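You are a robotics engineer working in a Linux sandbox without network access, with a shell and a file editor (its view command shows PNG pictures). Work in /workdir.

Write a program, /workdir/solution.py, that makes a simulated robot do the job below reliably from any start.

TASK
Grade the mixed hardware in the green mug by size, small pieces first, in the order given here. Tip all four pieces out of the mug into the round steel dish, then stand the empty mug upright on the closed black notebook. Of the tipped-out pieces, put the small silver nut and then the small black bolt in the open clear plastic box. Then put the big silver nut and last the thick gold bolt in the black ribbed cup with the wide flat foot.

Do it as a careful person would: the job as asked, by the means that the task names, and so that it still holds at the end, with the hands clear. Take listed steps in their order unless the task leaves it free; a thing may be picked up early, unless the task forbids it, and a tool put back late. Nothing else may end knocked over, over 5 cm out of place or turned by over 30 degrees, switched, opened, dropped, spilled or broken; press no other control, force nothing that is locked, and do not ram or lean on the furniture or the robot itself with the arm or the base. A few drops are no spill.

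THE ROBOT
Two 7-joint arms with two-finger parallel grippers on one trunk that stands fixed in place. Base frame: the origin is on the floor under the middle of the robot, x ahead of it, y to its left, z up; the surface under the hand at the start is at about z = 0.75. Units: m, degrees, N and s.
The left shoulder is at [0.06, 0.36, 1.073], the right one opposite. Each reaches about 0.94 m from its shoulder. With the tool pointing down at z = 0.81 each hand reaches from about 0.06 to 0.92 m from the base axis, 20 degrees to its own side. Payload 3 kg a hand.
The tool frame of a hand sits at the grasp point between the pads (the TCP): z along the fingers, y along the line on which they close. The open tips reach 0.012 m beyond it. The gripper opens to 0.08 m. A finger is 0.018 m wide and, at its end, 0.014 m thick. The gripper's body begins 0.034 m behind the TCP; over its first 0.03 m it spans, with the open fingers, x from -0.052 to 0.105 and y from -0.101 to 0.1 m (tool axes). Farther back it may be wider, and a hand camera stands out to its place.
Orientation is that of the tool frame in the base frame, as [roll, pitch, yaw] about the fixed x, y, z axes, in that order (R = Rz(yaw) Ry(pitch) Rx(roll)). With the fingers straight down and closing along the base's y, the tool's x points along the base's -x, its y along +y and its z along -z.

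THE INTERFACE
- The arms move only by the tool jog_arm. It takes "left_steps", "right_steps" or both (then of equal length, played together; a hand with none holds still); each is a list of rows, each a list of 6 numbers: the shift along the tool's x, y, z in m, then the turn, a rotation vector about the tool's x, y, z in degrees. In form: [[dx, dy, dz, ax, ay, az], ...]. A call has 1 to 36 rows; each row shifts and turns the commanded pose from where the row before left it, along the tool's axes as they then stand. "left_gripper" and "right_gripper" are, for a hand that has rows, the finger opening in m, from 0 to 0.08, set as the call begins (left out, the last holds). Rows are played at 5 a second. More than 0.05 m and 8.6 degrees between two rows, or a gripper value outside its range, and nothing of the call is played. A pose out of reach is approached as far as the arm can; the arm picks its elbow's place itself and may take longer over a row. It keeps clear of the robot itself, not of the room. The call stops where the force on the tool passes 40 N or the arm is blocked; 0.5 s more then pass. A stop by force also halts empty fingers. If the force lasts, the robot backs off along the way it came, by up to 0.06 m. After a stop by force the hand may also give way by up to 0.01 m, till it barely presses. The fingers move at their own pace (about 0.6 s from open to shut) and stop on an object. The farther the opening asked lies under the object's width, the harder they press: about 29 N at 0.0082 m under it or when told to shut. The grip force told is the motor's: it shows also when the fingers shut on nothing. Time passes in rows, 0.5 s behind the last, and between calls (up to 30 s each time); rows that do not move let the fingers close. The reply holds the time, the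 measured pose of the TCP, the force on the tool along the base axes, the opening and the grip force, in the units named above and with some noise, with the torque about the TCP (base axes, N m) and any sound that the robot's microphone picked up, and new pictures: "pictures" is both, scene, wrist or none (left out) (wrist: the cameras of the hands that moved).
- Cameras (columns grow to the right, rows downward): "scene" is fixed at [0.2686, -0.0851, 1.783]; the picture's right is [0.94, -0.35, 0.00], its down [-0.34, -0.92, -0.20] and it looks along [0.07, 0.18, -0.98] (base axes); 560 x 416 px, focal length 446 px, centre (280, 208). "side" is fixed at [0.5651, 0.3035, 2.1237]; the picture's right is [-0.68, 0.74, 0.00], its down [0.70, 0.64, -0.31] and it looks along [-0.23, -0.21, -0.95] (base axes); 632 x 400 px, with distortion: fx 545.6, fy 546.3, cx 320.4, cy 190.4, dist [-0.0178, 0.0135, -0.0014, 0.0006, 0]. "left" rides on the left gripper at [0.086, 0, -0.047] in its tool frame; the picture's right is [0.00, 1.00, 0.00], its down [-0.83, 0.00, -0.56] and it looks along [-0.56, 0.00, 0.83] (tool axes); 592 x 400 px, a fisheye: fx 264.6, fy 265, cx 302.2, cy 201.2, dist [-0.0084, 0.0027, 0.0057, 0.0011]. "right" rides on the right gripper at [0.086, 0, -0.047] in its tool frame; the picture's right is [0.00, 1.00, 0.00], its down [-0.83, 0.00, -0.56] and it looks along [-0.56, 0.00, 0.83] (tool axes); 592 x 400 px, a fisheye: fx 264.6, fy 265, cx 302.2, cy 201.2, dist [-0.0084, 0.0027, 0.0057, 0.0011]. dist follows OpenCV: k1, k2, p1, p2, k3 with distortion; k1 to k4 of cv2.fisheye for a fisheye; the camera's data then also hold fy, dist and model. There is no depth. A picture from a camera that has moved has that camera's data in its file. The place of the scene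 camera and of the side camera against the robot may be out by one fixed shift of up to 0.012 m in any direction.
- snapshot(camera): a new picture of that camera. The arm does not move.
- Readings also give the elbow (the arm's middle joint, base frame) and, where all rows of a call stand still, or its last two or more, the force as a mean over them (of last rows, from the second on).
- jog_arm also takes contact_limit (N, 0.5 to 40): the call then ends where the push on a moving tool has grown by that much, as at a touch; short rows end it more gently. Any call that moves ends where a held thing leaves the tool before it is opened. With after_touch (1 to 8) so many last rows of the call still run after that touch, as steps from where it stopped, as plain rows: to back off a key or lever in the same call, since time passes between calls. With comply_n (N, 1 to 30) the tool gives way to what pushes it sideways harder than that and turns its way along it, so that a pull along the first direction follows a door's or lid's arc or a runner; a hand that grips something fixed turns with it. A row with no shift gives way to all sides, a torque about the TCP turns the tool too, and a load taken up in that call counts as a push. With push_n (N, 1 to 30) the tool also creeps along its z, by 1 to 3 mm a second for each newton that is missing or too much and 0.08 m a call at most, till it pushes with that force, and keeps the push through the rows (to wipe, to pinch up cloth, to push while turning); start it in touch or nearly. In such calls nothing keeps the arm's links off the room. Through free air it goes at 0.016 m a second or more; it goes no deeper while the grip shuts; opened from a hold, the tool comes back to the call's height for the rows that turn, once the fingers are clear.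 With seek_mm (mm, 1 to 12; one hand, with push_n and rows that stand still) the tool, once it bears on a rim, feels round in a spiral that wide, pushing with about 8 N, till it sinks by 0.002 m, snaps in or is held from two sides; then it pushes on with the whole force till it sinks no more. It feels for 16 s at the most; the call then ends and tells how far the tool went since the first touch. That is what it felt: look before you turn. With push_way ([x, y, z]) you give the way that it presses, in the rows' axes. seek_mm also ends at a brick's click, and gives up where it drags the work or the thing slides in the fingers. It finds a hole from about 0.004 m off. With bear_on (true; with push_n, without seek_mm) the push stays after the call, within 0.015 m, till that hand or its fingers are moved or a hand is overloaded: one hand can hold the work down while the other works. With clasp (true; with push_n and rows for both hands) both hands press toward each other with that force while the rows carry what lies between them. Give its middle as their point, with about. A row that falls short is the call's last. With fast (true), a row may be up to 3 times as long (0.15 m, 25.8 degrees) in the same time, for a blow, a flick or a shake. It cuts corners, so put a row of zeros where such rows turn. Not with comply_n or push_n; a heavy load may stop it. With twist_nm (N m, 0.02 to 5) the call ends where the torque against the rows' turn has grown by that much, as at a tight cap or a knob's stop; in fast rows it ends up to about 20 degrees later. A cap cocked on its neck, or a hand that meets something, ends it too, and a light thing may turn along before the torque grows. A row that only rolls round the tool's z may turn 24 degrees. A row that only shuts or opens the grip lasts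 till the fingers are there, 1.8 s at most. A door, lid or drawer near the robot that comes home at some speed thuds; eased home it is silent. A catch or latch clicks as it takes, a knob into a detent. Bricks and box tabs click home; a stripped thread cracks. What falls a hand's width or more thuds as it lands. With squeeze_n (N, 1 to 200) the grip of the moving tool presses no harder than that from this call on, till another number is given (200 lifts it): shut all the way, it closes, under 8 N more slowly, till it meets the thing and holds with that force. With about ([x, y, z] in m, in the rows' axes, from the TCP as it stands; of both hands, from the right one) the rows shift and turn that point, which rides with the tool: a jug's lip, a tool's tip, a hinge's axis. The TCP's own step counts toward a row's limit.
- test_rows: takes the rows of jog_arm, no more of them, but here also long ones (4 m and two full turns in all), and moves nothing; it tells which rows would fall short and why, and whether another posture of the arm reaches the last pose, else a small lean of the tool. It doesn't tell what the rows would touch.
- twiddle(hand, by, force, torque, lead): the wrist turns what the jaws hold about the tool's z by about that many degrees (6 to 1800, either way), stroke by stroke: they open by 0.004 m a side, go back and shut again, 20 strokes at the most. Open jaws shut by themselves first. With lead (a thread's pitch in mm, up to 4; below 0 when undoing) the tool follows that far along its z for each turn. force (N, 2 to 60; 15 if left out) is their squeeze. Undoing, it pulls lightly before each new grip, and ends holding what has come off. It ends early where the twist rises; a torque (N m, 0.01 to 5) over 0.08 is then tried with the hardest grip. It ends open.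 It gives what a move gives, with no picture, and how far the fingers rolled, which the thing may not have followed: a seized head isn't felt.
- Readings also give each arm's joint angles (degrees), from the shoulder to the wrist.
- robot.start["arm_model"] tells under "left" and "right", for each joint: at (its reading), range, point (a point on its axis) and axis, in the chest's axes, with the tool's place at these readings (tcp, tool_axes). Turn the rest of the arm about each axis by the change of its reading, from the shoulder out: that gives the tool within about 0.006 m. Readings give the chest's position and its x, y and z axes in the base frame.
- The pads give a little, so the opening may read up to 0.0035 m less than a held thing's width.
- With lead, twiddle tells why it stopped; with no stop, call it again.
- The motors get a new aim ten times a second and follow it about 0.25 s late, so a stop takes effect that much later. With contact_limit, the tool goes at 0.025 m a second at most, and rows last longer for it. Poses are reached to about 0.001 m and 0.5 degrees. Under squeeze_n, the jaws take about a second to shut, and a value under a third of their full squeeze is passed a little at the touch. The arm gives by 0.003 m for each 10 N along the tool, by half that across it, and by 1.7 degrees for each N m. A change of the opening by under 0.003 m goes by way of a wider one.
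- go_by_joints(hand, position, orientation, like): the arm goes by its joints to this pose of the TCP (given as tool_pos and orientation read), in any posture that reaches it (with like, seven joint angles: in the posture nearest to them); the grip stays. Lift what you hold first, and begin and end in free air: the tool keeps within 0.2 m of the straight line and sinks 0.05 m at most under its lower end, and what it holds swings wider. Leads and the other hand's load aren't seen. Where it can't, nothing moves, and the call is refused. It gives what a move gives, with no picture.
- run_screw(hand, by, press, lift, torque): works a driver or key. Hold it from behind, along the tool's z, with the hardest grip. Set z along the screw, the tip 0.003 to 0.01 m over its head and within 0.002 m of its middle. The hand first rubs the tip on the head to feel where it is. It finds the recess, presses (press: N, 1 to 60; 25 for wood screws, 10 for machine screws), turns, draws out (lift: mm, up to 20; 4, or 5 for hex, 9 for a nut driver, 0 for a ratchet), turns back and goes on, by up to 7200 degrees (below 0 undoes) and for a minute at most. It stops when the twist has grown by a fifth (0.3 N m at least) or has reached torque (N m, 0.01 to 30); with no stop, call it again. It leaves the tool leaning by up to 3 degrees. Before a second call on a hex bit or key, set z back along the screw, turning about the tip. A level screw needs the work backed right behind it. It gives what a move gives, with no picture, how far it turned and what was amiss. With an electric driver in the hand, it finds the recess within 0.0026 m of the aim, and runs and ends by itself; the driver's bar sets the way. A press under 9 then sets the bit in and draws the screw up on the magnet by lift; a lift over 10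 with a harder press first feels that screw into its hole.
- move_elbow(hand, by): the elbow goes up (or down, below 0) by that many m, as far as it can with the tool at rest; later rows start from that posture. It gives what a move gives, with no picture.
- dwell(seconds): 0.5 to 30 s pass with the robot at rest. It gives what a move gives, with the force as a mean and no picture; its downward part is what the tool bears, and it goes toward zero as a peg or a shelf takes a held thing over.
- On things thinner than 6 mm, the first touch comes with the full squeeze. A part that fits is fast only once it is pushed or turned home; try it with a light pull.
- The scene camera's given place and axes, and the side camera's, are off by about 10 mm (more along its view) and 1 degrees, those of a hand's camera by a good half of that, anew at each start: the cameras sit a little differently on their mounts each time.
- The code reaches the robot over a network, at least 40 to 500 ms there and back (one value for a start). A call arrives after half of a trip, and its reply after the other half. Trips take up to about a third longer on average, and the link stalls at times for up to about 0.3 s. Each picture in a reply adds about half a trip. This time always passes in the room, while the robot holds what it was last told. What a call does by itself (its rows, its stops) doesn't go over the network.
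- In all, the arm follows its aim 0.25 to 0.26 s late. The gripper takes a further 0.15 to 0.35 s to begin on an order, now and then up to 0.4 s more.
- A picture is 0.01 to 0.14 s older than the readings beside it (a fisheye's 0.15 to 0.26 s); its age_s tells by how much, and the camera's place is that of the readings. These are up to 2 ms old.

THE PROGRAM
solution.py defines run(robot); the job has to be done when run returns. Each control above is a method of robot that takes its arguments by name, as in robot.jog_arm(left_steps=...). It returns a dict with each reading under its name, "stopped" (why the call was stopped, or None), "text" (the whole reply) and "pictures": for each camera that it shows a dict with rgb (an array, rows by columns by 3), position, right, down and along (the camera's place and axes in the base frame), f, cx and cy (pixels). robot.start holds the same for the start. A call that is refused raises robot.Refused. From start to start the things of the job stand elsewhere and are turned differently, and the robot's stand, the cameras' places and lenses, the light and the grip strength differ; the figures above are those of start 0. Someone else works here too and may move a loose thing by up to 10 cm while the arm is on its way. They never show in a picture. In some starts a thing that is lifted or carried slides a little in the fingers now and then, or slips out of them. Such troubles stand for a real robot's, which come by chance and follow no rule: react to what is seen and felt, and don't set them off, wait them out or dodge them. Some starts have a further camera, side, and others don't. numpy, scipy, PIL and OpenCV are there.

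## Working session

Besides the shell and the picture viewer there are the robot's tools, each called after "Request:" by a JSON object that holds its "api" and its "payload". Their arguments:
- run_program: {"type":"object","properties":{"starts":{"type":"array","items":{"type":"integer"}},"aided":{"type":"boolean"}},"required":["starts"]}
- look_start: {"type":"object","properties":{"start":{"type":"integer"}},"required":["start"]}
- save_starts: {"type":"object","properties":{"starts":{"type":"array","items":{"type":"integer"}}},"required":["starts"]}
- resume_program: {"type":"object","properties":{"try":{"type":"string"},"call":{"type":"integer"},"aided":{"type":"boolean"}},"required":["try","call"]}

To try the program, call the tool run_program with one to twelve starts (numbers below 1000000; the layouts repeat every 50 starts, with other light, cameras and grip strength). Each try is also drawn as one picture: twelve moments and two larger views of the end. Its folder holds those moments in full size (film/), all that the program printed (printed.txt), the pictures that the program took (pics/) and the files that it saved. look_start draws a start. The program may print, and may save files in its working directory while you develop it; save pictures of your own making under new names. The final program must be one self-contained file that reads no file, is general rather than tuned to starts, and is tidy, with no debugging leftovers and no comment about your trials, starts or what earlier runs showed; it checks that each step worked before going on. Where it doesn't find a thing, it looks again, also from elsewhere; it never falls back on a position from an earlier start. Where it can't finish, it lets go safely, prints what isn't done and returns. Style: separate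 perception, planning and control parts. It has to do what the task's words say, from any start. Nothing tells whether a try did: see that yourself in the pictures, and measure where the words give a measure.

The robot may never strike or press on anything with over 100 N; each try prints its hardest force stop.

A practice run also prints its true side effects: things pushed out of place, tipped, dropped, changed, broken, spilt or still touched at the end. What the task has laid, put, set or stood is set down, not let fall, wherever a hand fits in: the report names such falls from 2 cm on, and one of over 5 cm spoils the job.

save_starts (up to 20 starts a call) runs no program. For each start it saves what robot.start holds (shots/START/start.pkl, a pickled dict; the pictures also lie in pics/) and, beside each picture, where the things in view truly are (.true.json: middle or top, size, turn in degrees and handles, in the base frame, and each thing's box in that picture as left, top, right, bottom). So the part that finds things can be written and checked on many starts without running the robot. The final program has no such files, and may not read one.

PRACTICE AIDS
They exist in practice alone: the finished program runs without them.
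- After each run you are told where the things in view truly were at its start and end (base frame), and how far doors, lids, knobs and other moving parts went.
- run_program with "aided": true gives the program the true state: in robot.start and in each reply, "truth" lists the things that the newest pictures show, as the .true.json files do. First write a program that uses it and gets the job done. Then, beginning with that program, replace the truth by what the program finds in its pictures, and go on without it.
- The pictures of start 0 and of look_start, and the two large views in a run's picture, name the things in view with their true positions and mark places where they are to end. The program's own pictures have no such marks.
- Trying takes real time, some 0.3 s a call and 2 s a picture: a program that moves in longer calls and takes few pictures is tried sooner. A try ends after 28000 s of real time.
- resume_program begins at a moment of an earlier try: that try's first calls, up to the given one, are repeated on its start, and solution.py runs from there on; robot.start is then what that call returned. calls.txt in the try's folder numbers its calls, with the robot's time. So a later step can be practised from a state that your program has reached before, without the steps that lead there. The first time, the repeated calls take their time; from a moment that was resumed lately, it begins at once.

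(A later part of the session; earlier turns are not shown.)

View /tmp/a.png

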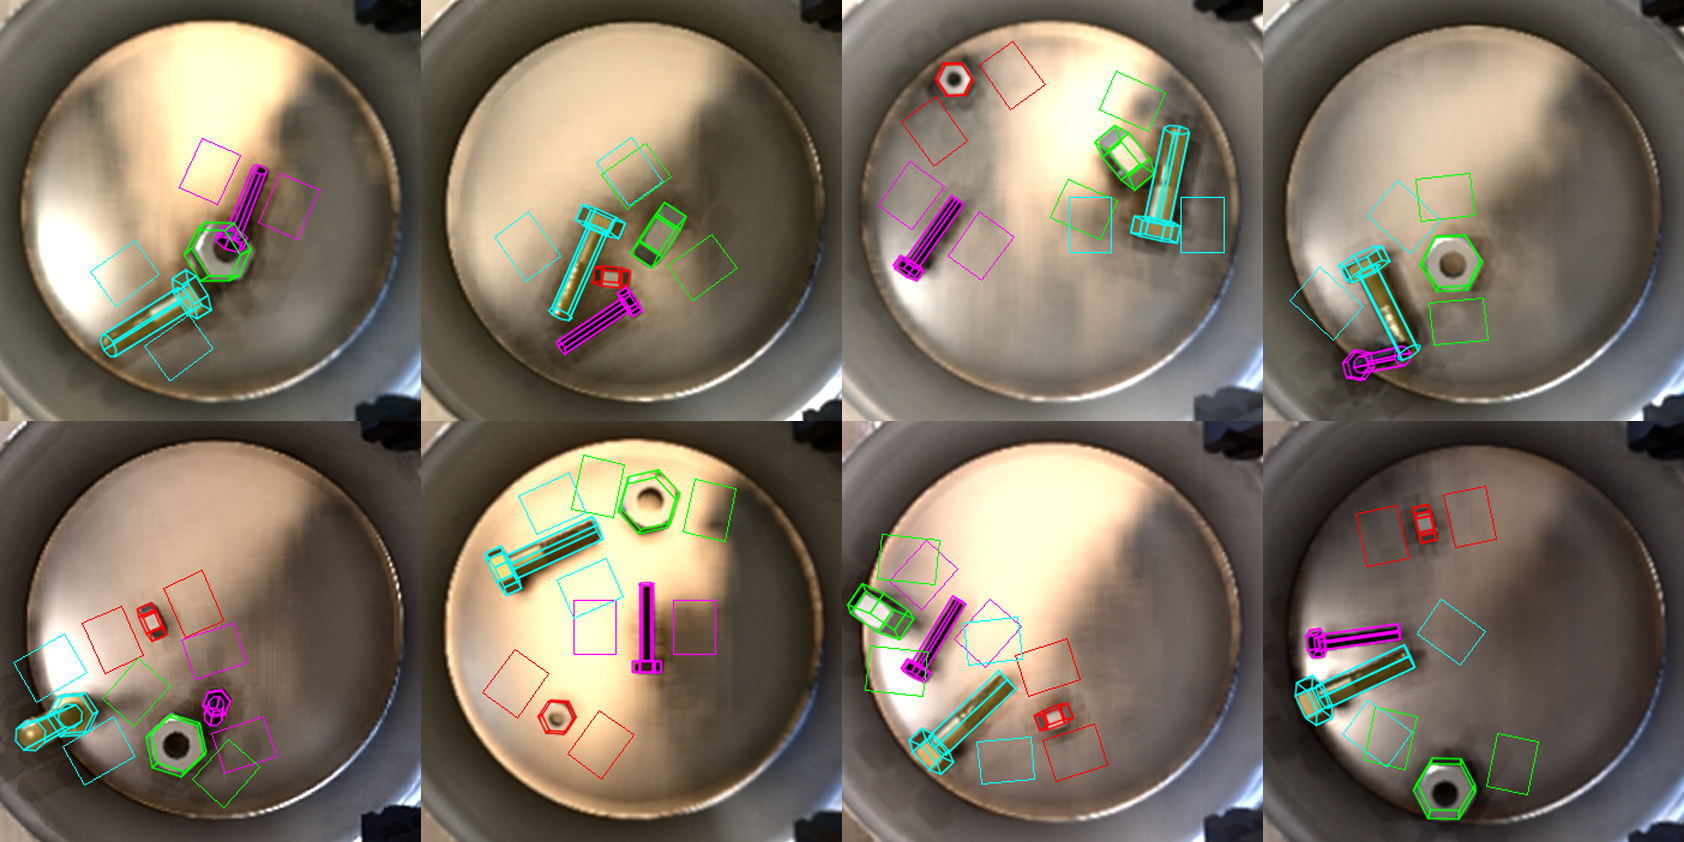

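```bash
cd /workdir; wc -l src/*.py dev/*.py; cat src/p0_base.py src/p1_view.py
```

```text
   66 src/p0_base.py
   98 src/p1_view.py
   73 src/p2_mount.py
  193 src/p3_things.py
  209 src/p4_pieces.py
  286 src/p5_plan.py
   76 dev/base.py
   63 dev/calib.py
   31 dev/cam.py
   59 dev/ctl0.py
   18 dev/ds.py
   23 dev/e1.py
   45 dev/e2.py
    9 dev/e3.py
   50 dev/e4.py
   48 dev/e5.py
   32 dev/e6.py
   56 dev/e7.py
   66 dev/e8.py
   40 dev/kin.py
   14 dev/mont.py
   27 dev/pp.py
   10 dev/sum.py
   18 dev/t1.py
   10 dev/t2.py
   17 dev/t3.py
    9 dev/t4.py
    9 dev/t5.py
   10 dev/t6.py
   32 dev/t7.py
   18 dev/t8.py
   21 dev/t9.py
   18 dev/tr.py
 1754 total
"""Tip the hardware out of the mug, stand the mug on the notebook and grade the pieces by size."""
import functools
import itertools
from dataclasses import dataclass

import cv2
import numpy as np
from scipy.optimize import least_squares
from scipy.spatial.transform import Rotation

# ======================================================================================
# Geometry
# ======================================================================================

X, Y, UP = np.eye(3)
TIP = 0.012                                  # the finger tips lie this far beyond the TCP
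PALM = 0.034                                 # and the palm this far behind it
PAD_HALF = 0.009                             # half the width of a finger
FINGER = 0.014                               # its thickness at the tip
FULL_OPEN = 0.08
CAMERA = np.array([0.086, 0.0, -0.047])      # the hand camera, in the tool frame


def unit(v):
    v = np.asarray(v, float)
    return v / np.maximum(np.linalg.norm(v, axis=-1, keepdims=True), 1e-12)


def turn(axis, degrees):
    return Rotation.from_rotvec(np.multiply.outer(degrees, axis), degrees=True).as_matrix()


def heading(degrees):
    a = np.radians(degrees)
    return np.stack([np.cos(a), np.sin(a), np.zeros_like(a)], -1)


def azimuth(v):
    return np.degrees(np.arctan2(v[1], v[0]))


def wrap(degrees, middle=0.0, period=360.0):
    """The equivalent angle that is nearest to middle."""
    return (degrees - middle + period / 2) % period + middle - period / 2


def at(point, z):
    return np.array([point[0], point[1], z])


def apart(a, b):
    """Distance on the plan."""
    return float(np.hypot(a[0] - b[0], a[1] - b[1]))


def downward(yaw=0.0, pitch=0.0):
    """Fingers down with the camera behind them along yaw; pitch swings the camera up."""
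    return turn(UP, yaw) @ turn(Y, pitch) @ np.diag([-1.0, 1.0, -1.0])


def camera_pose(eye, yaw, pitch):
    """The tool pose that puts the hand camera at eye."""
    axes = downward(yaw, pitch)
    return np.asarray(eye) - axes @ CAMERA, axes


# ======================================================================================
# Perception: pictures
# ======================================================================================

def blur(image, sigma):
    return cv2.GaussianBlur(image, (0, 0), sigma)


def disc(radius):
    return cv2.getStructuringElement(cv2.MORPH_ELLIPSE, (2 * int(radius) + 1,) * 2)


def fill_hull(image, pixels, value):
    cv2.fillConvexPoly(image, cv2.convexHull(np.round(pixels).astype(np.int32)), value)


def lookup(image, pixels, mode=cv2.INTER_LINEAR):
    """The image's values at a 2-D array of pixels; zero outside."""
    return cv2.remap(image, np.ascontiguousarray(pixels, np.float32), None, mode)


def tool_pose(reply, side):
    return (np.array(reply[side + "_tool_pos"]),
            Rotation.from_euler("xyz", reply[side + "_orientation"], degrees=True).as_matrix())


class View:
    """A picture of a hand's fisheye camera, with the place that it was taken from."""

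    def __init__(self, reply, side, mount=np.zeros(6)):
        picture = reply["pictures"][side]
        self.rgb = picture["rgb"]
        self.focal = np.array([picture["f"], picture["fy"]])
        self.middle = np.array([picture["cx"], picture["cy"]])
        self.lens = np.r_[picture["dist"][::-1], 1.0]
        self.given_eye = np.array(picture["position"])
        self.given_axes = Rotation.from_matrix(
            np.c_[picture["right"], picture["down"], picture["along"]]).as_matrix()
        self.tool = tool_pose(reply, side)
        self.opening = reply[side + "_width"]
        self.remount(mount)

    def remount(self, mount):
        """Applies the camera's error on its mount: a shift and a rotation vector."""
        self.eye = self.given_eye + self.given_axes @ mount[:3]
        self.axes = self.given_axes @ Rotation.from_rotvec(mount[3:6]).as_matrix()
        rows, columns = np.indices(self.rgb.shape[:2])
        clear = (np.hypot(columns - self.middle[0], rows - self.middle[1]) < 280).astype(np.uint8)
        clear[:2] = 0
        outline = [(-0.003, 0.015), (0.017, 0.015), (0.032, -0.02), (0.032, -PALM), (-0.003, -PALM)]
        for sign in (-1, 1):
            finger = [(x, sign * (self.opening / 2 + y), z) for x in (-0.013, 0.013) for y, z in outline]
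            fill_hull(clear, self.project(self.tool[0] + finger @ self.tool[1].T), 0)
        palm = self.project(self.tool[0] + self.tool[1] @ [0.022, 0.0, -PALM])
        clear[rows > palm[1] - 8 - 0.0006 * (columns - palm[0]) ** 2] = 0
        self.clear = clear

    def project(self, points):
        local = (np.asarray(points) - self.eye) @ self.axes
        radius = np.hypot(local[..., 0], local[..., 1]) + 1e-12
        angle = np.minimum(np.arctan2(radius, local[..., 2]), 1.5)
        scale = angle * np.polyval(self.lens, angle * angle) / radius
        return local[..., :2] * scale[..., None] * self.focal + self.middle


class Sheet:
    """A view redrawn as a map of a level square: rows run along y, columns along x."""

    def __init__(self, view, middle, half, pitch):
        self.eye, self.pitch = view.eye, pitch
        self.corner = np.asarray(middle) - [half, half, 0.0]
        rows, columns = np.indices((int(round(2 * half / pitch)) + 1,) * 2)
        self.points = self.corner + pitch * np.dstack([columns, rows, 0 * rows])
        pixels = view.project(self.points)
        self.rgb = np.maximum(lookup(view.rgb.astype(np.float32), pixels, cv2.INTER_CUBIC), 0)
        self.log = np.log(self.rgb + 6)
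        self.clear = lookup(view.clear, pixels, cv2.INTER_NEAREST)
        reach = np.linalg.norm(self.points - self.eye, axis=-1)
        self.grain = reach * reach / abs(self.eye[2] - self.corner[2]) / view.focal[0]

    def pixel(self, points):
        """Where points of any height appear on the map."""
        ray = points - self.eye
        on_plane = self.eye[:2] + ray[..., :2] * ((self.corner[2] - self.eye[2]) / ray[..., 2:])
        return (on_plane - self.corner[:2]) / self.pitch

    def edges(self, faint, sigma=1.0):
        """Sharp edges as (cos, sin) of twice their direction; contrast counts up to about faint."""
        smooth = blur(self.log, sigma)
        gy, gx = np.gradient(smooth, axis=(0, 1))
        xx, yy, xy = (gx * gx).mean(2), (gy * gy).mean(2), (gx * gy).mean(2)
        strength = np.sqrt(xx + yy) + 1e-6
        around = blur(strength, 2.5 * sigma)
        field = np.dstack([yy - xx, -2 * xy]) / (strength * (around + faint * 0.25 / sigma))[..., None]
        field -= blur(field, 3.5 * sigma)
        return field * cv2.erode(self.clear, disc(3 * sigma))[..., None]
```

```bash
cd /workdir; cat src/p5_plan.py
```

```text
# ======================================================================================
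# Planning: reach and clearance
# ======================================================================================

class Reach:
    """What one arm can do with ease, judged from the place of its wrist."""

    def __init__(self, shoulder):
        self.shoulder = np.asarray(shoulder, float)
        self.easy_yaw = -45.0 * np.sign(shoulder[1])

    def bearing(self, point):
        return azimuth(np.asarray(point) - self.shoulder)

    def allows(self, pose):
        place, axes = pose
        back = self.shoulder - (place - 0.207 * axes[:, 2])
        stretch = np.linalg.norm(back - 0.088 * unit(back - axes[:, 2] * (back @ axes[:, 2])))
        roll = wrap(azimuth(axes[:, 1]) - 90 - self.bearing(place), self.easy_yaw) - self.easy_yaw
        return 0.245 < stretch < 0.69 and abs(roll) < 135

    def leaning(self, axes, place):
        """The pose place(axes), with the tool leant as little as reach demands; None if out of reach."""
        across = heading(self.bearing(place(axes)) + 90)
        for lean in sorted(np.arange(-42, 43, 2.0), key=abs):
            leant = turn(across, lean) @ axes
            if self.allows((place(leant), leant)):
                return place(leant), leant
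        return None

    def over(self, point, yaw):
        return self.leaning(downward(yaw), lambda axes: np.asarray(point))


FLARE = 0.31        # a finger thickens by this much for each unit of height over its tip


def block(low, high, flare=(0.0, 0.0, 0.0, 0.0)):
    """A box in the tool frame as half spaces; its sides (-x, +x, -y, +y) may widen away from the tips."""
    normals = np.array([[-1, 0, flare[0]], [1, 0, flare[1]], [0, -1, flare[2]], [0, 1, flare[3]], [0, 0, -1], [0, 0, 1]])
    return normals, np.r_[-low[0], high[0], -low[1], high[1], -low[2], high[2]] + np.r_[flare, 0, 0] * high[2]


def hand_blocks(opening):
    wide = opening / 2 + FINGER
    return [block((-PAD_HALF, -wide, -PALM), (PAD_HALF, wide, TIP), (0.04, 0.04, FLARE, FLARE)),
            block((-0.021, -0.101, -0.05), (0.021, 0.101, -PALM), (0.7, 0.7, 0, 0)),
            block((-0.052, -0.104, -0.3), (0.06, 0.104, -0.05)),
            block((0.03, -0.03, -0.1), (0.108, 0.03, -PALM))]


def lowest(blocks, pose, points, margin):
    """The height of the TCP at which these blocks, grown sideways by margin, come down on a point."""
    place, axes = pose
    offsets = points - at(place, 0)
    height = -np.inf
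    for normals, limits in blocks:
        normals = normals @ axes.T
        rise = np.where(np.abs(normals[:, 2]) < 1e-6, 1e-6, normals[:, 2])
        levels = (offsets @ normals.T - limits - margin * np.hypot(normals[:, 0], normals[:, 1])) / rise
        meets, leaves = levels[:, rise < 0].min(1), levels[:, rise > 0].max(1)
        height = max(height, meets[meets >= leaves].max(initial=-np.inf))
    return height


def cloud_of(things, near=None, radius=0.25):
    points = np.vstack([np.empty((0, 3))] + [thing.cloud() for thing in things])
    return points if near is None else points[np.linalg.norm((points - near)[:, :2], axis=1) < radius]


def plan_vantage(reach, target, eye, tips, yaw, things):
    """A pose with the camera over eye and the finger tips no lower than tips, from which target shows."""
    obstacles = cloud_of(things, eye)
    for change in sorted(np.arange(-180, 180, 20.0), key=abs):
        pose = reach.leaning(downward(yaw + change, 10), lambda axes: at(eye - axes @ CAMERA, tips + TIP))
        if pose is not None:
            place, axes = pose
            place = at(place, max(place[2], lowest(hand_blocks(FULL_OPEN), pose, obstacles, 0.015) + 0.01))
            sight = unit((target - place) @ axes - CAMERA)
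            if -0.75 < sight[0] < -0.1 and abs(sight[1]) < 0.6 and (axes @ CAMERA)[2] > 0.01:
                return place, axes
    return None


def plan_transfer(reach, start, goal, level, things):
    """Waypoints up from start, across at level or above whatever is near, and down to goal."""
    obstacles = cloud_of(things)[::5]
    yaws = [wrap(azimuth(axes[:, 1]) - 90, reach.bearing(place) + reach.easy_yaw) for place, axes in (start, goal)]
    count = 1 + int(max(apart(start[0], goal[0]) / 0.06, abs(yaws[1] - yaws[0]) / 45))
    path = [start]
    for share in np.arange(1, count) / count:
        place = start[0] + share * (goal[0] - start[0])
        yaw = yaws[0] + share * (yaws[1] - yaws[0])
        path.append(reach.over(at(place, max(place[2], level)), yaw) or (place, downward(yaw)))
    path.append(goal)
    level = max([level] + [lowest(hand_blocks(FULL_OPEN), pose, obstacles, 0.04) + 0.025 for pose in path])
    return [(at(place, max(place[2], level)), axes) for place, axes in path] + [goal]


# ======================================================================================
# Planning: the mug
# ======================================================================================

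# The mug's frame has its origin in the middle of the rim, z up its axis and x towards the lip that
# pours. The fingers pinch the wall on its right, leaning so that the hand ends above the dish.
MUG_GRIP = np.array([0.0, -0.0368, -0.010]), downward(0, -40)
MUG_HOLD = -MUG_GRIP[1].T @ MUG_GRIP[0], MUG_GRIP[1].T
LIP = np.array([0.039, 0.0, 0.0])


def carrying(hold, place, yaw, tilt=0.0, point=np.zeros(3)):
    """The tool pose that puts this point of the held mug at place, with the mug tipped towards yaw."""
    mug_axes = turn(UP, yaw) @ turn(Y, tilt)
    axes = mug_axes @ hold[1].T
    return place - mug_axes @ point - axes @ hold[0], axes


def first_in_reach(reach, paths):
    return next((path for path in paths if all(reach.allows(pose) for pose in path)), None)


def plan_mug_grip(reach, mug, handle):
    """Above the rim and on it, with the handle out of the camera's way and on top while pouring."""
    return first_in_reach(reach, ([carrying(MUG_HOLD, mug.rim + rise * UP, handle - behind) for rise in (0.035, 0.0)]
                                  for behind in (145, 130, 160, 115, 175, 100, 190, 85)))


def plan_glance(reach, thing, tilt, level):
    """Holds the mug beside a thing so that the camera sees past it."""
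    def poses(yaw):
        return [carrying(MUG_HOLD, at(thing.foot - 0.135 * heading(yaw - 90) + 0.045 * heading(yaw), level), yaw, tilt)]
    return first_in_reach(reach, (poses(reach.bearing(thing.foot) + off) for off in (90, 75, 105, 60, 45, 30, 15)))


def plan_pour(reach, hold, dish):
    """Down to the dish, a slow tipping with the lip circling to spread the pieces, and up again."""
    def poses(yaw):
        def lip(ahead, aside, rise, tilt):
            return carrying(hold, dish.rim + ahead * heading(yaw) + aside * heading(yaw - 90) + rise * UP, yaw, tilt, LIP)
        swirl = [lip(-0.017 - 0.024 * np.cos(i * np.pi / 3), 0.024 * np.sin(i * np.pi / 3), 0.013 + i * 3e-5, 92 + 0.3 * i)
                 for i in range(67)]
        return ([lip(-0.035, 0, 0.105, 45), lip(-0.035, 0, 0.055, 70)] + swirl
                + [lip(-0.035, 0, 0.022, 120), lip(-0.035, 0, 0.03, 126), lip(-0.035, 0, 0.05, 85), lip(-0.035, 0, 0.11, 45)])
    return first_in_reach(reach, (poses(reach.bearing(dish.foot) + off) for off in (90, 105, 75, 120, 60, 135)))


def plan_stand(reach, hold, foot):
    """Upright over the place, and just above it."""
    def poses(yaw):
        return [carrying(hold, foot + (MUG.top.z + rise) * UP, yaw) for rise in (0.04, 0.008)]
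    return first_in_reach(reach, (poses(reach.bearing(foot) + off) for off in (60, 45, 75, 30, 90, 15, 105, 0, 120)))


# ======================================================================================
# Planning: the nuts and bolts
# ======================================================================================

@dataclass
class Grasp:
    pose: tuple         # with the finger tips at their final height
    opening: float
    width: float        # of the piece between the pads
    on_floor: bool
    clear: float        # the height of the TCP at which the fingers are above all that is near
    load: tuple         # the held piece as a block in the tool frame
    cost: float


GOOD_GRASP = 7.0        # a costlier grasp serves only to move a piece to a better place


def finger_room(own, others):
    """For points in grasp axes (x across the pads, y along the closing line, z over the tips):
    the places of the two pads when open, and how far they keep from everything."""
    beside = own[(np.abs(own[:, 0]) < PAD_HALF + 0.002) & (own[:, 2] > -0.001), 1]
    low, high = beside.min(), beside.max()
    others = others[others[:, 2] > -0.001]
    thick = FINGER + FLARE * np.clip(others[:, 2], 0, 0.04)
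    best = -1.0, low, high
    for margin in (0.003, 0.002, 0.001, 0.0003):
        lane = np.abs(others[:, 0]) < PAD_HALF + margin
        ahead = others[:, 1] > (low + high) / 2
        rooms = (low - (others[:, 1] + thick)[lane & ~ahead].max(initial=-1.0),
                 (others[:, 1] - thick)[lane & ahead].min(initial=1.0) - high)
        gaps = np.clip(np.array(rooms) * 0.55, 0.0012, 0.005)
        best = max(best, (min(margin, *(rooms - gaps), *gaps), low - gaps[0], high + gaps[1]))
    return best


def plan_grasp(reach, piece, floor, neighbours, things, failed=()):
    """The cheapest way to pinch a piece from above; None if the fingers fit nowhere."""
    own, near, around = piece.cloud(), cloud_of(neighbours + things, piece.middle, 0.06), cloud_of(things, piece.middle)
    own = own - max(own[:, 2].min() - floor, 0) * (own[:, 2].min() - floor < 0.0025) * UP
    kind, options = piece.kind, []
    narrowest = kind.shank or (kind.height if abs(piece.axes[2, 2]) < 0.5 else kind.flats)
    for yaw, rise in itertools.product(np.arange(0, 180, 6.0), (0.0007, 0.004, 0.007, 0.011)):
        frame, origin = turn(UP, yaw), at(piece.middle, floor + rise)
        points, others = (own - origin) @ frame, (near - origin) @ frame
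        extent = np.ptp(points[:, 0])
        for shift in np.arange(-0.018, 0.0181, 0.0015):
            moved = points - shift * X
            between = moved[np.abs(moved[:, 0]) < PAD_HALF]
            pinched = between[between[:, 2] > (0.0015 if rise < 0.001 else 0.003)]
            if len(pinched) < 8:
                continue
            width, share = np.ptp(pinched[:, 1]), np.ptp(pinched[:, 0]) / min(extent, 0.017)
            if share < 0.35 or width < 0.9 * narrowest:
                continue
            room, low, high = finger_room(moved, others - shift * X)
            if room < -0.0005:
                continue
            cost = (1.6 * (3 - 1000 * room) + 200 * (width - narrowest) + 9 * max(0.9 - share, 0) + 120 * abs(shift)
                    + 1.5 * (rise > 0.001))
            middle = origin + frame @ [shift, (low + high) / 2, 0]
            cost += 4 * sum(apart(middle, place) < 0.006 and abs(wrap(yaw - tried, 0, 180)) < 25 for place, tried in failed)
            options.append((cost, yaw, middle, high - low, width, rise, moved - np.median(pinched[:, 1]) * Y))
    for cost, yaw, tips, opening, width, rise, held in sorted(options, key=lambda option: option[0])[:60]:
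        for way in sorted((yaw, yaw + 180), key=lambda way: abs(wrap(way - reach.bearing(tips), -20) + 20)):
            pose = reach.leaning(downward(way), lambda axes: tips - TIP * axes[:, 2] + PAD_HALF * abs(axes[2, 0]) * UP)
            if pose is not None and lowest(hand_blocks(opening)[1:], pose, around, 0.008) < pose[0][2] - 0.002:
                held = held @ turn(UP, yaw).T @ downward(way) + TIP * UP
                clear = lowest(hand_blocks(opening)[:1], pose, np.vstack([own, near]), 0.003) + 0.002
                return Grasp(pose, opening, width, rise < 0.001, max(clear, pose[0][2] + 0.006),
                             block(held.min(0), held.max(0)), cost)
    return None


def covers(upper, lower):
    """Whether a piece lies on another."""
    gaps = upper.cloud()[::3, None] - lower.cloud()[None, ::3]
    above = gaps[..., 2][np.hypot(gaps[..., 0], gaps[..., 1]) < 0.0012]
    return above.size > 12 and np.median(above) > 0.003


def gap_between(a, b):
    return np.linalg.norm(a.cloud()[::3, None] - b.cloud()[None, ::3], axis=-1).min()


def plan_release(reach, grasp, opening, vessel, inside, things):
    """The pose for letting go in a vessel: as low as the hand fits, and apart from the pieces inside."""
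    obstacles, pieces = cloud_of(things, vessel.foot), cloud_of(inside)
    limits = grasp.load[1]
    corners = np.array(list(itertools.product(*zip(-limits[::2], limits[1::2]))))
    outline = vessel.shape.walls[0]
    step = outline.half_y / 4
    margin = min(0.004, 0.08 * outline.half_y)
    grid = np.dstack(np.meshgrid(np.arange(-8, 9), np.arange(-3, 4), 0)).reshape(-1, 3) * step
    best_cost, best = np.inf, None
    for spot in vessel.floor + grid[outline.distance(grid) < -0.012] @ turn(UP, vessel.yaw).T:
        for yaw in reach.bearing(spot) + np.arange(-90, 76, 15.0):
            pose = reach.leaning(downward(yaw), lambda axes: at(spot - axes @ corners.mean(0), vessel.rim[2]))
            if pose is None:
                continue
            load = pose[0] + corners @ pose[1].T
            wall = -vessel.distance(load, outline).max()
            others = np.linalg.norm((pieces - spot)[:, :2], axis=1).min(initial=1.0) - np.ptp(corners, axis=0)[:2].mean() / 2
            cost = (-0.8 * min(wall, 0.022) - 0.5 * min(others, 0.03) + 0.02 * apart(spot, vessel.foot)
                    + 1e-5 * abs(yaw - reach.bearing(spot)))
            if wall < margin or cost > best_cost:
                continue
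            resting = pose[0][2] + vessel.floor[2] - load[:, 2].min()
            height = max(resting, lowest(hand_blocks(opening), pose, obstacles, margin) + 0.002,
                         lowest(hand_blocks(opening)[:1] + [grasp.load], pose, pieces, 0.0),
                         vessel.floor[2] + TIP + PAD_HALF * abs(pose[1][2, 0]))
            if cost + height - resting < best_cost:
                best_cost, best = cost + height - resting, (at(pose[0], height), pose[1])
    return best


def plan_drag(reach, piece, neighbours, things, towards):
    """Where to put the shut finger tips on a piece, and the shift that draws it into the open."""
    own, near = piece.cloud(), cloud_of(neighbours + things, piece.middle, 0.06)
    top = own[own[:, 2] > own[:, 2].max() - 0.0015].mean(0)
    others = cloud_of(neighbours)
    best_cost, best = np.inf, None
    for way, lead in itertools.product(azimuth(towards - top) + np.arange(-60, 61, 20.0), (0.0, 0.003, 0.006)):
        pose = reach.over(top + lead * heading(way) + TIP * UP, wrap(way, reach.bearing(top) - 10, 180))
        if pose is not None:
            end = top + 0.028 * heading(way)
            cost = (3 * max(lowest(hand_blocks(0.0)[:1], pose, near, 0.001) - pose[0][2], -0.001) + 0.3 * lead
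                    + 0.3 * apart(end, towards) - min(np.linalg.norm((others - end)[:, :2], axis=1).min(initial=1.0), 0.02))
            if cost < best_cost:
                best_cost, best = cost, (pose, 0.028 * heading(way))
    return best
```

```bash
cd /workdir; cat src/p3_things.py src/p2_mount.py
```

```text
# ======================================================================================
# Perception: mug, dish, notebook, box and cup
# ======================================================================================

@dataclass(frozen=True)
class Outline:
    """A level rectangle with round corners (or a circle), at a height over the thing's foot."""
    z: float
    half_x: float
    half_y: float
    corner: float

    def distance(self, points):
        """Signed distance on the plan: below zero inside."""
        q = np.abs(points[..., :2]) - [self.half_x - self.corner, self.half_y - self.corner]
        return np.linalg.norm(np.maximum(q, 0), axis=-1) + np.minimum(q.max(-1), 0) - self.corner

    def points(self, count):
        ways = heading(np.arange(0.01, 360, 7.5))
        loop = np.sign(ways) * [self.half_x - self.corner, self.half_y - self.corner, 0] + self.corner * ways
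        loop = np.vstack([loop, loop[:1]]) + self.z * UP
        run = np.r_[0, np.cumsum(np.linalg.norm(np.diff(loop, axis=0), axis=1))]
        return np.stack([np.interp(np.arange(count) * run[-1] / count, run, column) for column in loop.T], 1)


def circle(z, radius):
    return Outline(z, radius, radius, radius)


@dataclass(frozen=True)
class Shape:
    """How a thing looks and what room it takes."""
    name: str
    top: Outline
    base: Outline
    tint: str
    weights: tuple      # of the cues: top edge, base edge, step of the tint at the top, tint in the base
    enough: float       # the least score that counts as seen
    walls: tuple        # outlines from the floor's edge up over the rim


MUG = Shape("green mug", circle(0.095, 0.0378), circle(0.03, 0.039), "green", (0.7, 0.0, 0.0, 0.6), 0.22,
            (circle(0.006, 0.032), circle(0.095, 0.035), circle(0.095, 0.04), circle(0.088, 0.078)))
DISH = Shape("steel dish", circle(0.0425, 0.074), circle(0.0135, 0.0625), "dim", (0.8, 0.5, 0.3, 0.1), 0.24,
             (circle(0.0135, 0.061), circle(0.042, 0.071), circle(0.042, 0.075)))
NOTEBOOK = Shape("black notebook", Outline(0.012, 0.076, 0.105, 0.004), Outline(0.012, 0.07, 0.1, 0.004),
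                 "black", (0.3, 0.0, 0.4, 0.5), 0.28,
                 (Outline(0.013, 0.072, 0.1, 0.004), Outline(0.013, 0.079, 0.106, 0.004)))
BOX = Shape("clear box", Outline(0.058, 0.081, 0.045, 0.022), Outline(0.002, 0.068, 0.032, 0.014),
            "pale", (0.5, 0.3, 0.9, 0.1), 0.35,
            (Outline(0.003, 0.063, 0.028, 0.012), Outline(0.061, 0.074, 0.039, 0.017), Outline(0.061, 0.081, 0.045, 0.022)))
CUP = Shape("black cup", circle(0.024, 0.028), circle(0.003, 0.035), "black", (0.5, 0.5, 0.0, 0.4), 0.53,
            (circle(0.003, 0.0245), circle(0.024, 0.025), circle(0.024, 0.029)))


@dataclass
class Thing:
    shape: Shape
    foot: np.ndarray
    yaw: float
    score: float

    @property
    def rim(self):
        return self.foot + max(wall.z for wall in self.shape.walls) * UP

    @property
    def floor(self):
        return self.foot + self.shape.walls[0].z * UP

    def distance(self, points, outline):
        return outline.distance((points - self.foot) @ turn(UP, self.yaw))

    def holds(self, point, margin=0.0):
        return self.distance(point, self.shape.top) < -margin

    def cloud(self):
        """Points on its walls and rim."""
        loops = [wall.points(150) for wall in self.shape.walls]
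        points = [np.linspace(low, high, 2 + int(np.linalg.norm(high - low, axis=1).max() / 0.004)).reshape(-1, 3)
                  for low, high in zip(loops, loops[1:])]
        return self.foot + np.vstack(points) @ turn(UP, self.yaw).T


@functools.lru_cache(maxsize=32)
def tint_map(view, tint):
    """How green, black, dim or pale each pixel is beside the wood, which fills most of a picture."""
    log = np.log(blur(view.rgb.astype(np.float32), 1.0) + 6)
    seen = log[view.clear > 0][::7]
    woody = seen[seen.mean(1) > np.percentile(seen.mean(1), 55)]
    red, green, blue = np.moveaxis(log - np.median(woody, 0), 2, 0)
    if tint == "green":
        return np.clip((green - np.maximum(red, blue)) / 0.3 - 0.5, 0, 1)
    if tint == "black":
        return np.clip(-green / 0.4 - 2.0, 0, 1) * (green - red < 0.6)
    if tint == "dim":
        return np.clip(-green / 0.7, 0, 1) * (green > -1.5)
    return np.clip((blue - red + 0.05) / 0.17, 0, 1.3) * (green > -0.6) * (blue - red < 0.35)


def level_cues(views, shape, middle, span, pitch):
    """Edges and tint on the levels of the shape's two outlines, averaged over the views."""
    cues = np.zeros((2, 2 * span + 1, 2 * span + 1, 4), np.float32)
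    for view in views:
        sheet = Sheet(view, middle + shape.top.z * UP, span * pitch, pitch)
        weight = (sheet.clear / (1 + (sheet.grain / 0.0018) ** 4)).astype(np.float32)
        pixels = view.project(sheet.points)
        if shape is not MUG:
            weight *= 1 - cv2.dilate(lookup(tint_map(view, "green"), pixels), disc(0.003 / pitch))
        tint = lookup(tint_map(view, shape.tint), pixels)
        layer = np.dstack([sheet.edges(0.1, 1.2), tint, np.ones_like(tint)]) * weight[..., None]
        cues[0] += layer
        cues[1] += lookup(layer, sheet.pixel(sheet.points + (shape.base.z - shape.top.z) * UP))
    return cues / (cues[..., 3:] + 0.2)


def match_shape(views, shape, middle, reach, pitch, yaws, taken=()):
    """The place within reach of middle, on its level, where the shape's outlines and tint fit best."""
    size = int((np.hypot(shape.top.half_x, shape.top.half_y) + 0.01) / pitch)
    span = int(reach / pitch) + size
    grid = pitch * np.dstack(np.meshgrid(np.arange(-span, span + 1), np.arange(-span, span + 1), 0))
    stencil = grid[span - size:span + size + 1, span - size:span + size + 1]
    top, base = level_cues(views, shape, middle, span, pitch)
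    free = np.ones(grid.shape[:2], bool)
    for thing in taken:
        free &= thing.distance(middle + grid, thing.shape.top) > 0.02

    def mean(image, where):
        return cv2.filter2D(image, -1, where / np.abs(where).sum())

    def edge(cue, distance):
        band = np.exp(-0.5 * (distance / (0.6 * pitch)) ** 2)
        normal = 2 * np.arctan2(*np.gradient(distance))
        return -sum(cv2.filter2D(cue[..., i], -1, band * wave(normal) / band.sum())
                    for i, wave in enumerate((np.cos, np.sin)))

    best = Thing(shape, middle, 0.0, -1.0)
    for yaw in yaws:
        above, below = (outline.distance(stencil @ turn(UP, yaw)) for outline in (shape.top, shape.base))
        inner, outer = np.abs(above + 0.0035) < 0.0035, np.abs(above - 0.0035) < 0.0035
        seen = [mean(top[..., 3], band) for band in (inner, outer)]
        step = (mean(top[..., 2], inner) / (seen[0] + 0.01) - mean(top[..., 2], outer) / (seen[1] + 0.01)) * seen[1]
        cues = edge(top, above), edge(base, below), step, mean(base[..., 2], below < 0)
        score = sum(weight * cue for weight, cue in zip(shape.weights, cues)) * free
        _, peak, _, (u, v) = cv2.minMaxLoc(score[size:-size, size:-size])
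        if peak > best.score:
            best = Thing(shape, middle + grid[v + size, u + size], yaw, peak)
    return best


def find_thing(views, shape, middle, reach, taken=()):
    """Finds a thing whose foot is level with middle, first coarsely and then finely; None if unseen."""
    round_ = shape.top.corner == shape.top.half_x
    rough = match_shape(views, shape, middle, reach, 0.002, [0.0] if round_ else np.arange(0, 180, 7.5), taken)
    if rough.score < shape.enough:
        return None
    fine = match_shape(views, shape, rough.foot, 0.005, 0.0007, [0.0] if round_ else rough.yaw + np.arange(-6, 6.1, 1.5))
    fine.score = rough.score
    return fine


def handle_side(views, mug):
    """The azimuth at which the handle stands out from the mug."""
    angles = np.arange(0, 360, 3.0)
    loop = np.array([(0.052, 0.081), (0.060, 0.081), (0.067, 0.075), (0.072, 0.066), (0.073, 0.055)])
    points = mug.foot + heading(angles)[:, None] * loop[:, :1] + loop[:, 1:] * UP
    body = np.vstack([at(mug.foot, z) + 0.041 * heading(angles) for z in (mug.foot[2], mug.rim[2])])
    votes = 0.0
    for view in views:
        green = (tint_map(view, "green") - 0.3) * view.clear
        fill_hull(green, view.project(body), 0)
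        votes = votes + lookup(green, view.project(points)).mean(1)
    return angles[np.argmax(sum(np.roll(votes, k) for k in range(-2, 3)))]


def mug_in_hand(view, hold):
    """The mug's pose in the tool frame as the picture shows it, and how well its outline fits."""
    green = (tint_map(view, "green") - 0.5) * view.clear
    ring = MUG.base.corner * heading(np.arange(0, 360, 10.0))
    body = np.vstack([ring - 0.002 * UP, ring - 0.083 * UP, 0.87 * ring - MUG.top.z * UP])

    def fit(pivot, slide):
        axes = turn(Y, pivot) @ hold[1]
        rim = turn(Y, pivot) @ hold[0] - slide * axes[:, 2]
        cover = np.zeros_like(green)
        fill_hull(cover, view.project(view.tool[0] + (rim + body @ axes.T) @ view.tool[1].T), 1)
        return float((cover * green).sum() / (0.5 * (cover * view.clear).sum() + 1)), (cover * green).sum(), (rim, axes)

    share, _, pose = max((fit(pivot, slide) for pivot in np.arange(-40, 41, 2.0) for slide in np.arange(-4, 9, 2) / 1000),
                         key=lambda result: result[1])
    return pose, share


# ======================================================================================
# Perception: how a hand camera really sits on its mount
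# ======================================================================================

def grain_matches(views, table, pitch, reach, plain_only):
    """Pairs of points of the table's plane at which two views show the same patch of it."""
    half = 16
    middle = np.mean([at(view.tool[0], table) for view in views], 0)
    window = np.ones((2 * half + 1,) * 2, np.uint8)
    sheets = [Sheet(view, middle, 0.35, pitch) for view in views]
    textures, usable = [], []
    for sheet in sheets:
        bright = sheet.log.mean(2)
        textures.append(blur(bright, 1.0) - blur(bright, 5.0))
        good = cv2.erode(sheet.clear * (sheet.grain < 0.0023), window) > 0
        if plain_only:
            good &= cv2.morphologyEx(bright, cv2.MORPH_GRADIENT, window) < 0.6
        usable.append(good)
    margin = half + reach
    steps = range(margin, len(textures[0]) - margin, half)
    matches = []
    for (i, j), row, column in itertools.product(itertools.combinations(range(len(views)), 2), steps, steps):
        if not (usable[i][row, column] and usable[j][row, column]):
            continue
        patch = textures[i][row - half:row + half + 1, column - half:column + half + 1]
        area = textures[j][row - margin:row + margin + 1, column - margin:column + margin + 1]
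        likeness = cv2.matchTemplate(area, patch, cv2.TM_CCOEFF_NORMED)
        _, peak, _, (u, v) = cv2.minMaxLoc(likeness)
        if peak < 0.6 or min(u, v) < 1 or max(u, v) > 2 * reach - 1:
            continue
        n = likeness[v - 1:v + 2, u - 1:u + 2]
        mixed = (n[2, 2] - n[2, 0] - n[0, 2] + n[0, 0]) / 4
        curvature = -np.array([[n[1, 0] + n[1, 2] - 2 * peak, mixed], [mixed, n[0, 1] + n[2, 1] - 2 * peak]])
        sharpness, ways = np.linalg.eigh(curvature)
        if sharpness[0] > 1e-4:
            slope = np.array([n[1, 2] - n[1, 0], n[2, 1] - n[0, 1]]) / 2
            shift = np.clip(np.linalg.solve(curvature, slope), -1, 1) + [u - reach, v - reach]
            trust = np.maximum(sharpness - 0.25 * (1 - peak), 1e-5) / (1.03 - peak)
            point = sheets[i].points[row, column]
            matches.append((i, j, (point - views[i].eye) @ views[i].axes,
                            (point + at(shift * pitch, 0) - views[j].eye) @ views[j].axes, (ways * np.sqrt(trust)).T))
    return [np.array(column) for column in zip(*matches)]


def calibrate(views, table):
    """The mount's error and the table's height under which all views agree on the wood's grain."""
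    eyes, frames = np.array([v.given_eye for v in views]), np.array([v.given_axes for v in views])
    prior = np.r_[np.zeros(6), table]
    spread = np.array([0.008] * 3 + [0.012] * 3 + [0.005])
    guess = prior

    def on_table(x, index, rays):
        eye = eyes[index] + frames[index] @ x[:3]
        way = np.einsum("nij,nj->ni", frames[index], Rotation.from_rotvec(x[3:6]).apply(rays))
        return (eye + way * ((x[6] - eye[:, 2:]) / way[:, 2:]))[:, :2]

    for pitch, reach, plain_only, noise in ((0.002, 18, False, 0.003), (0.001, 8, True, 0.001), (0.001, 4, True, 0.0004)):
        matches = grain_matches(views, guess[6], pitch, reach, plain_only)
        if not matches:
            break
        i, j, first, second, weights = matches

        def misfit(x, scale):
            gaps = np.einsum("nij,nj->ni", weights, on_table(x, i, first) - on_table(x, j, second))
            return np.r_[gaps.ravel() / scale, (x - prior) / spread]

        for scale in (4 * noise, 2 * noise, noise):
            guess = least_squares(misfit, guess, loss="cauchy", x_scale=spread, args=(scale,)).x
        for view in views:
            view.remount(guess)
    return guess[:6], guess[6]
```

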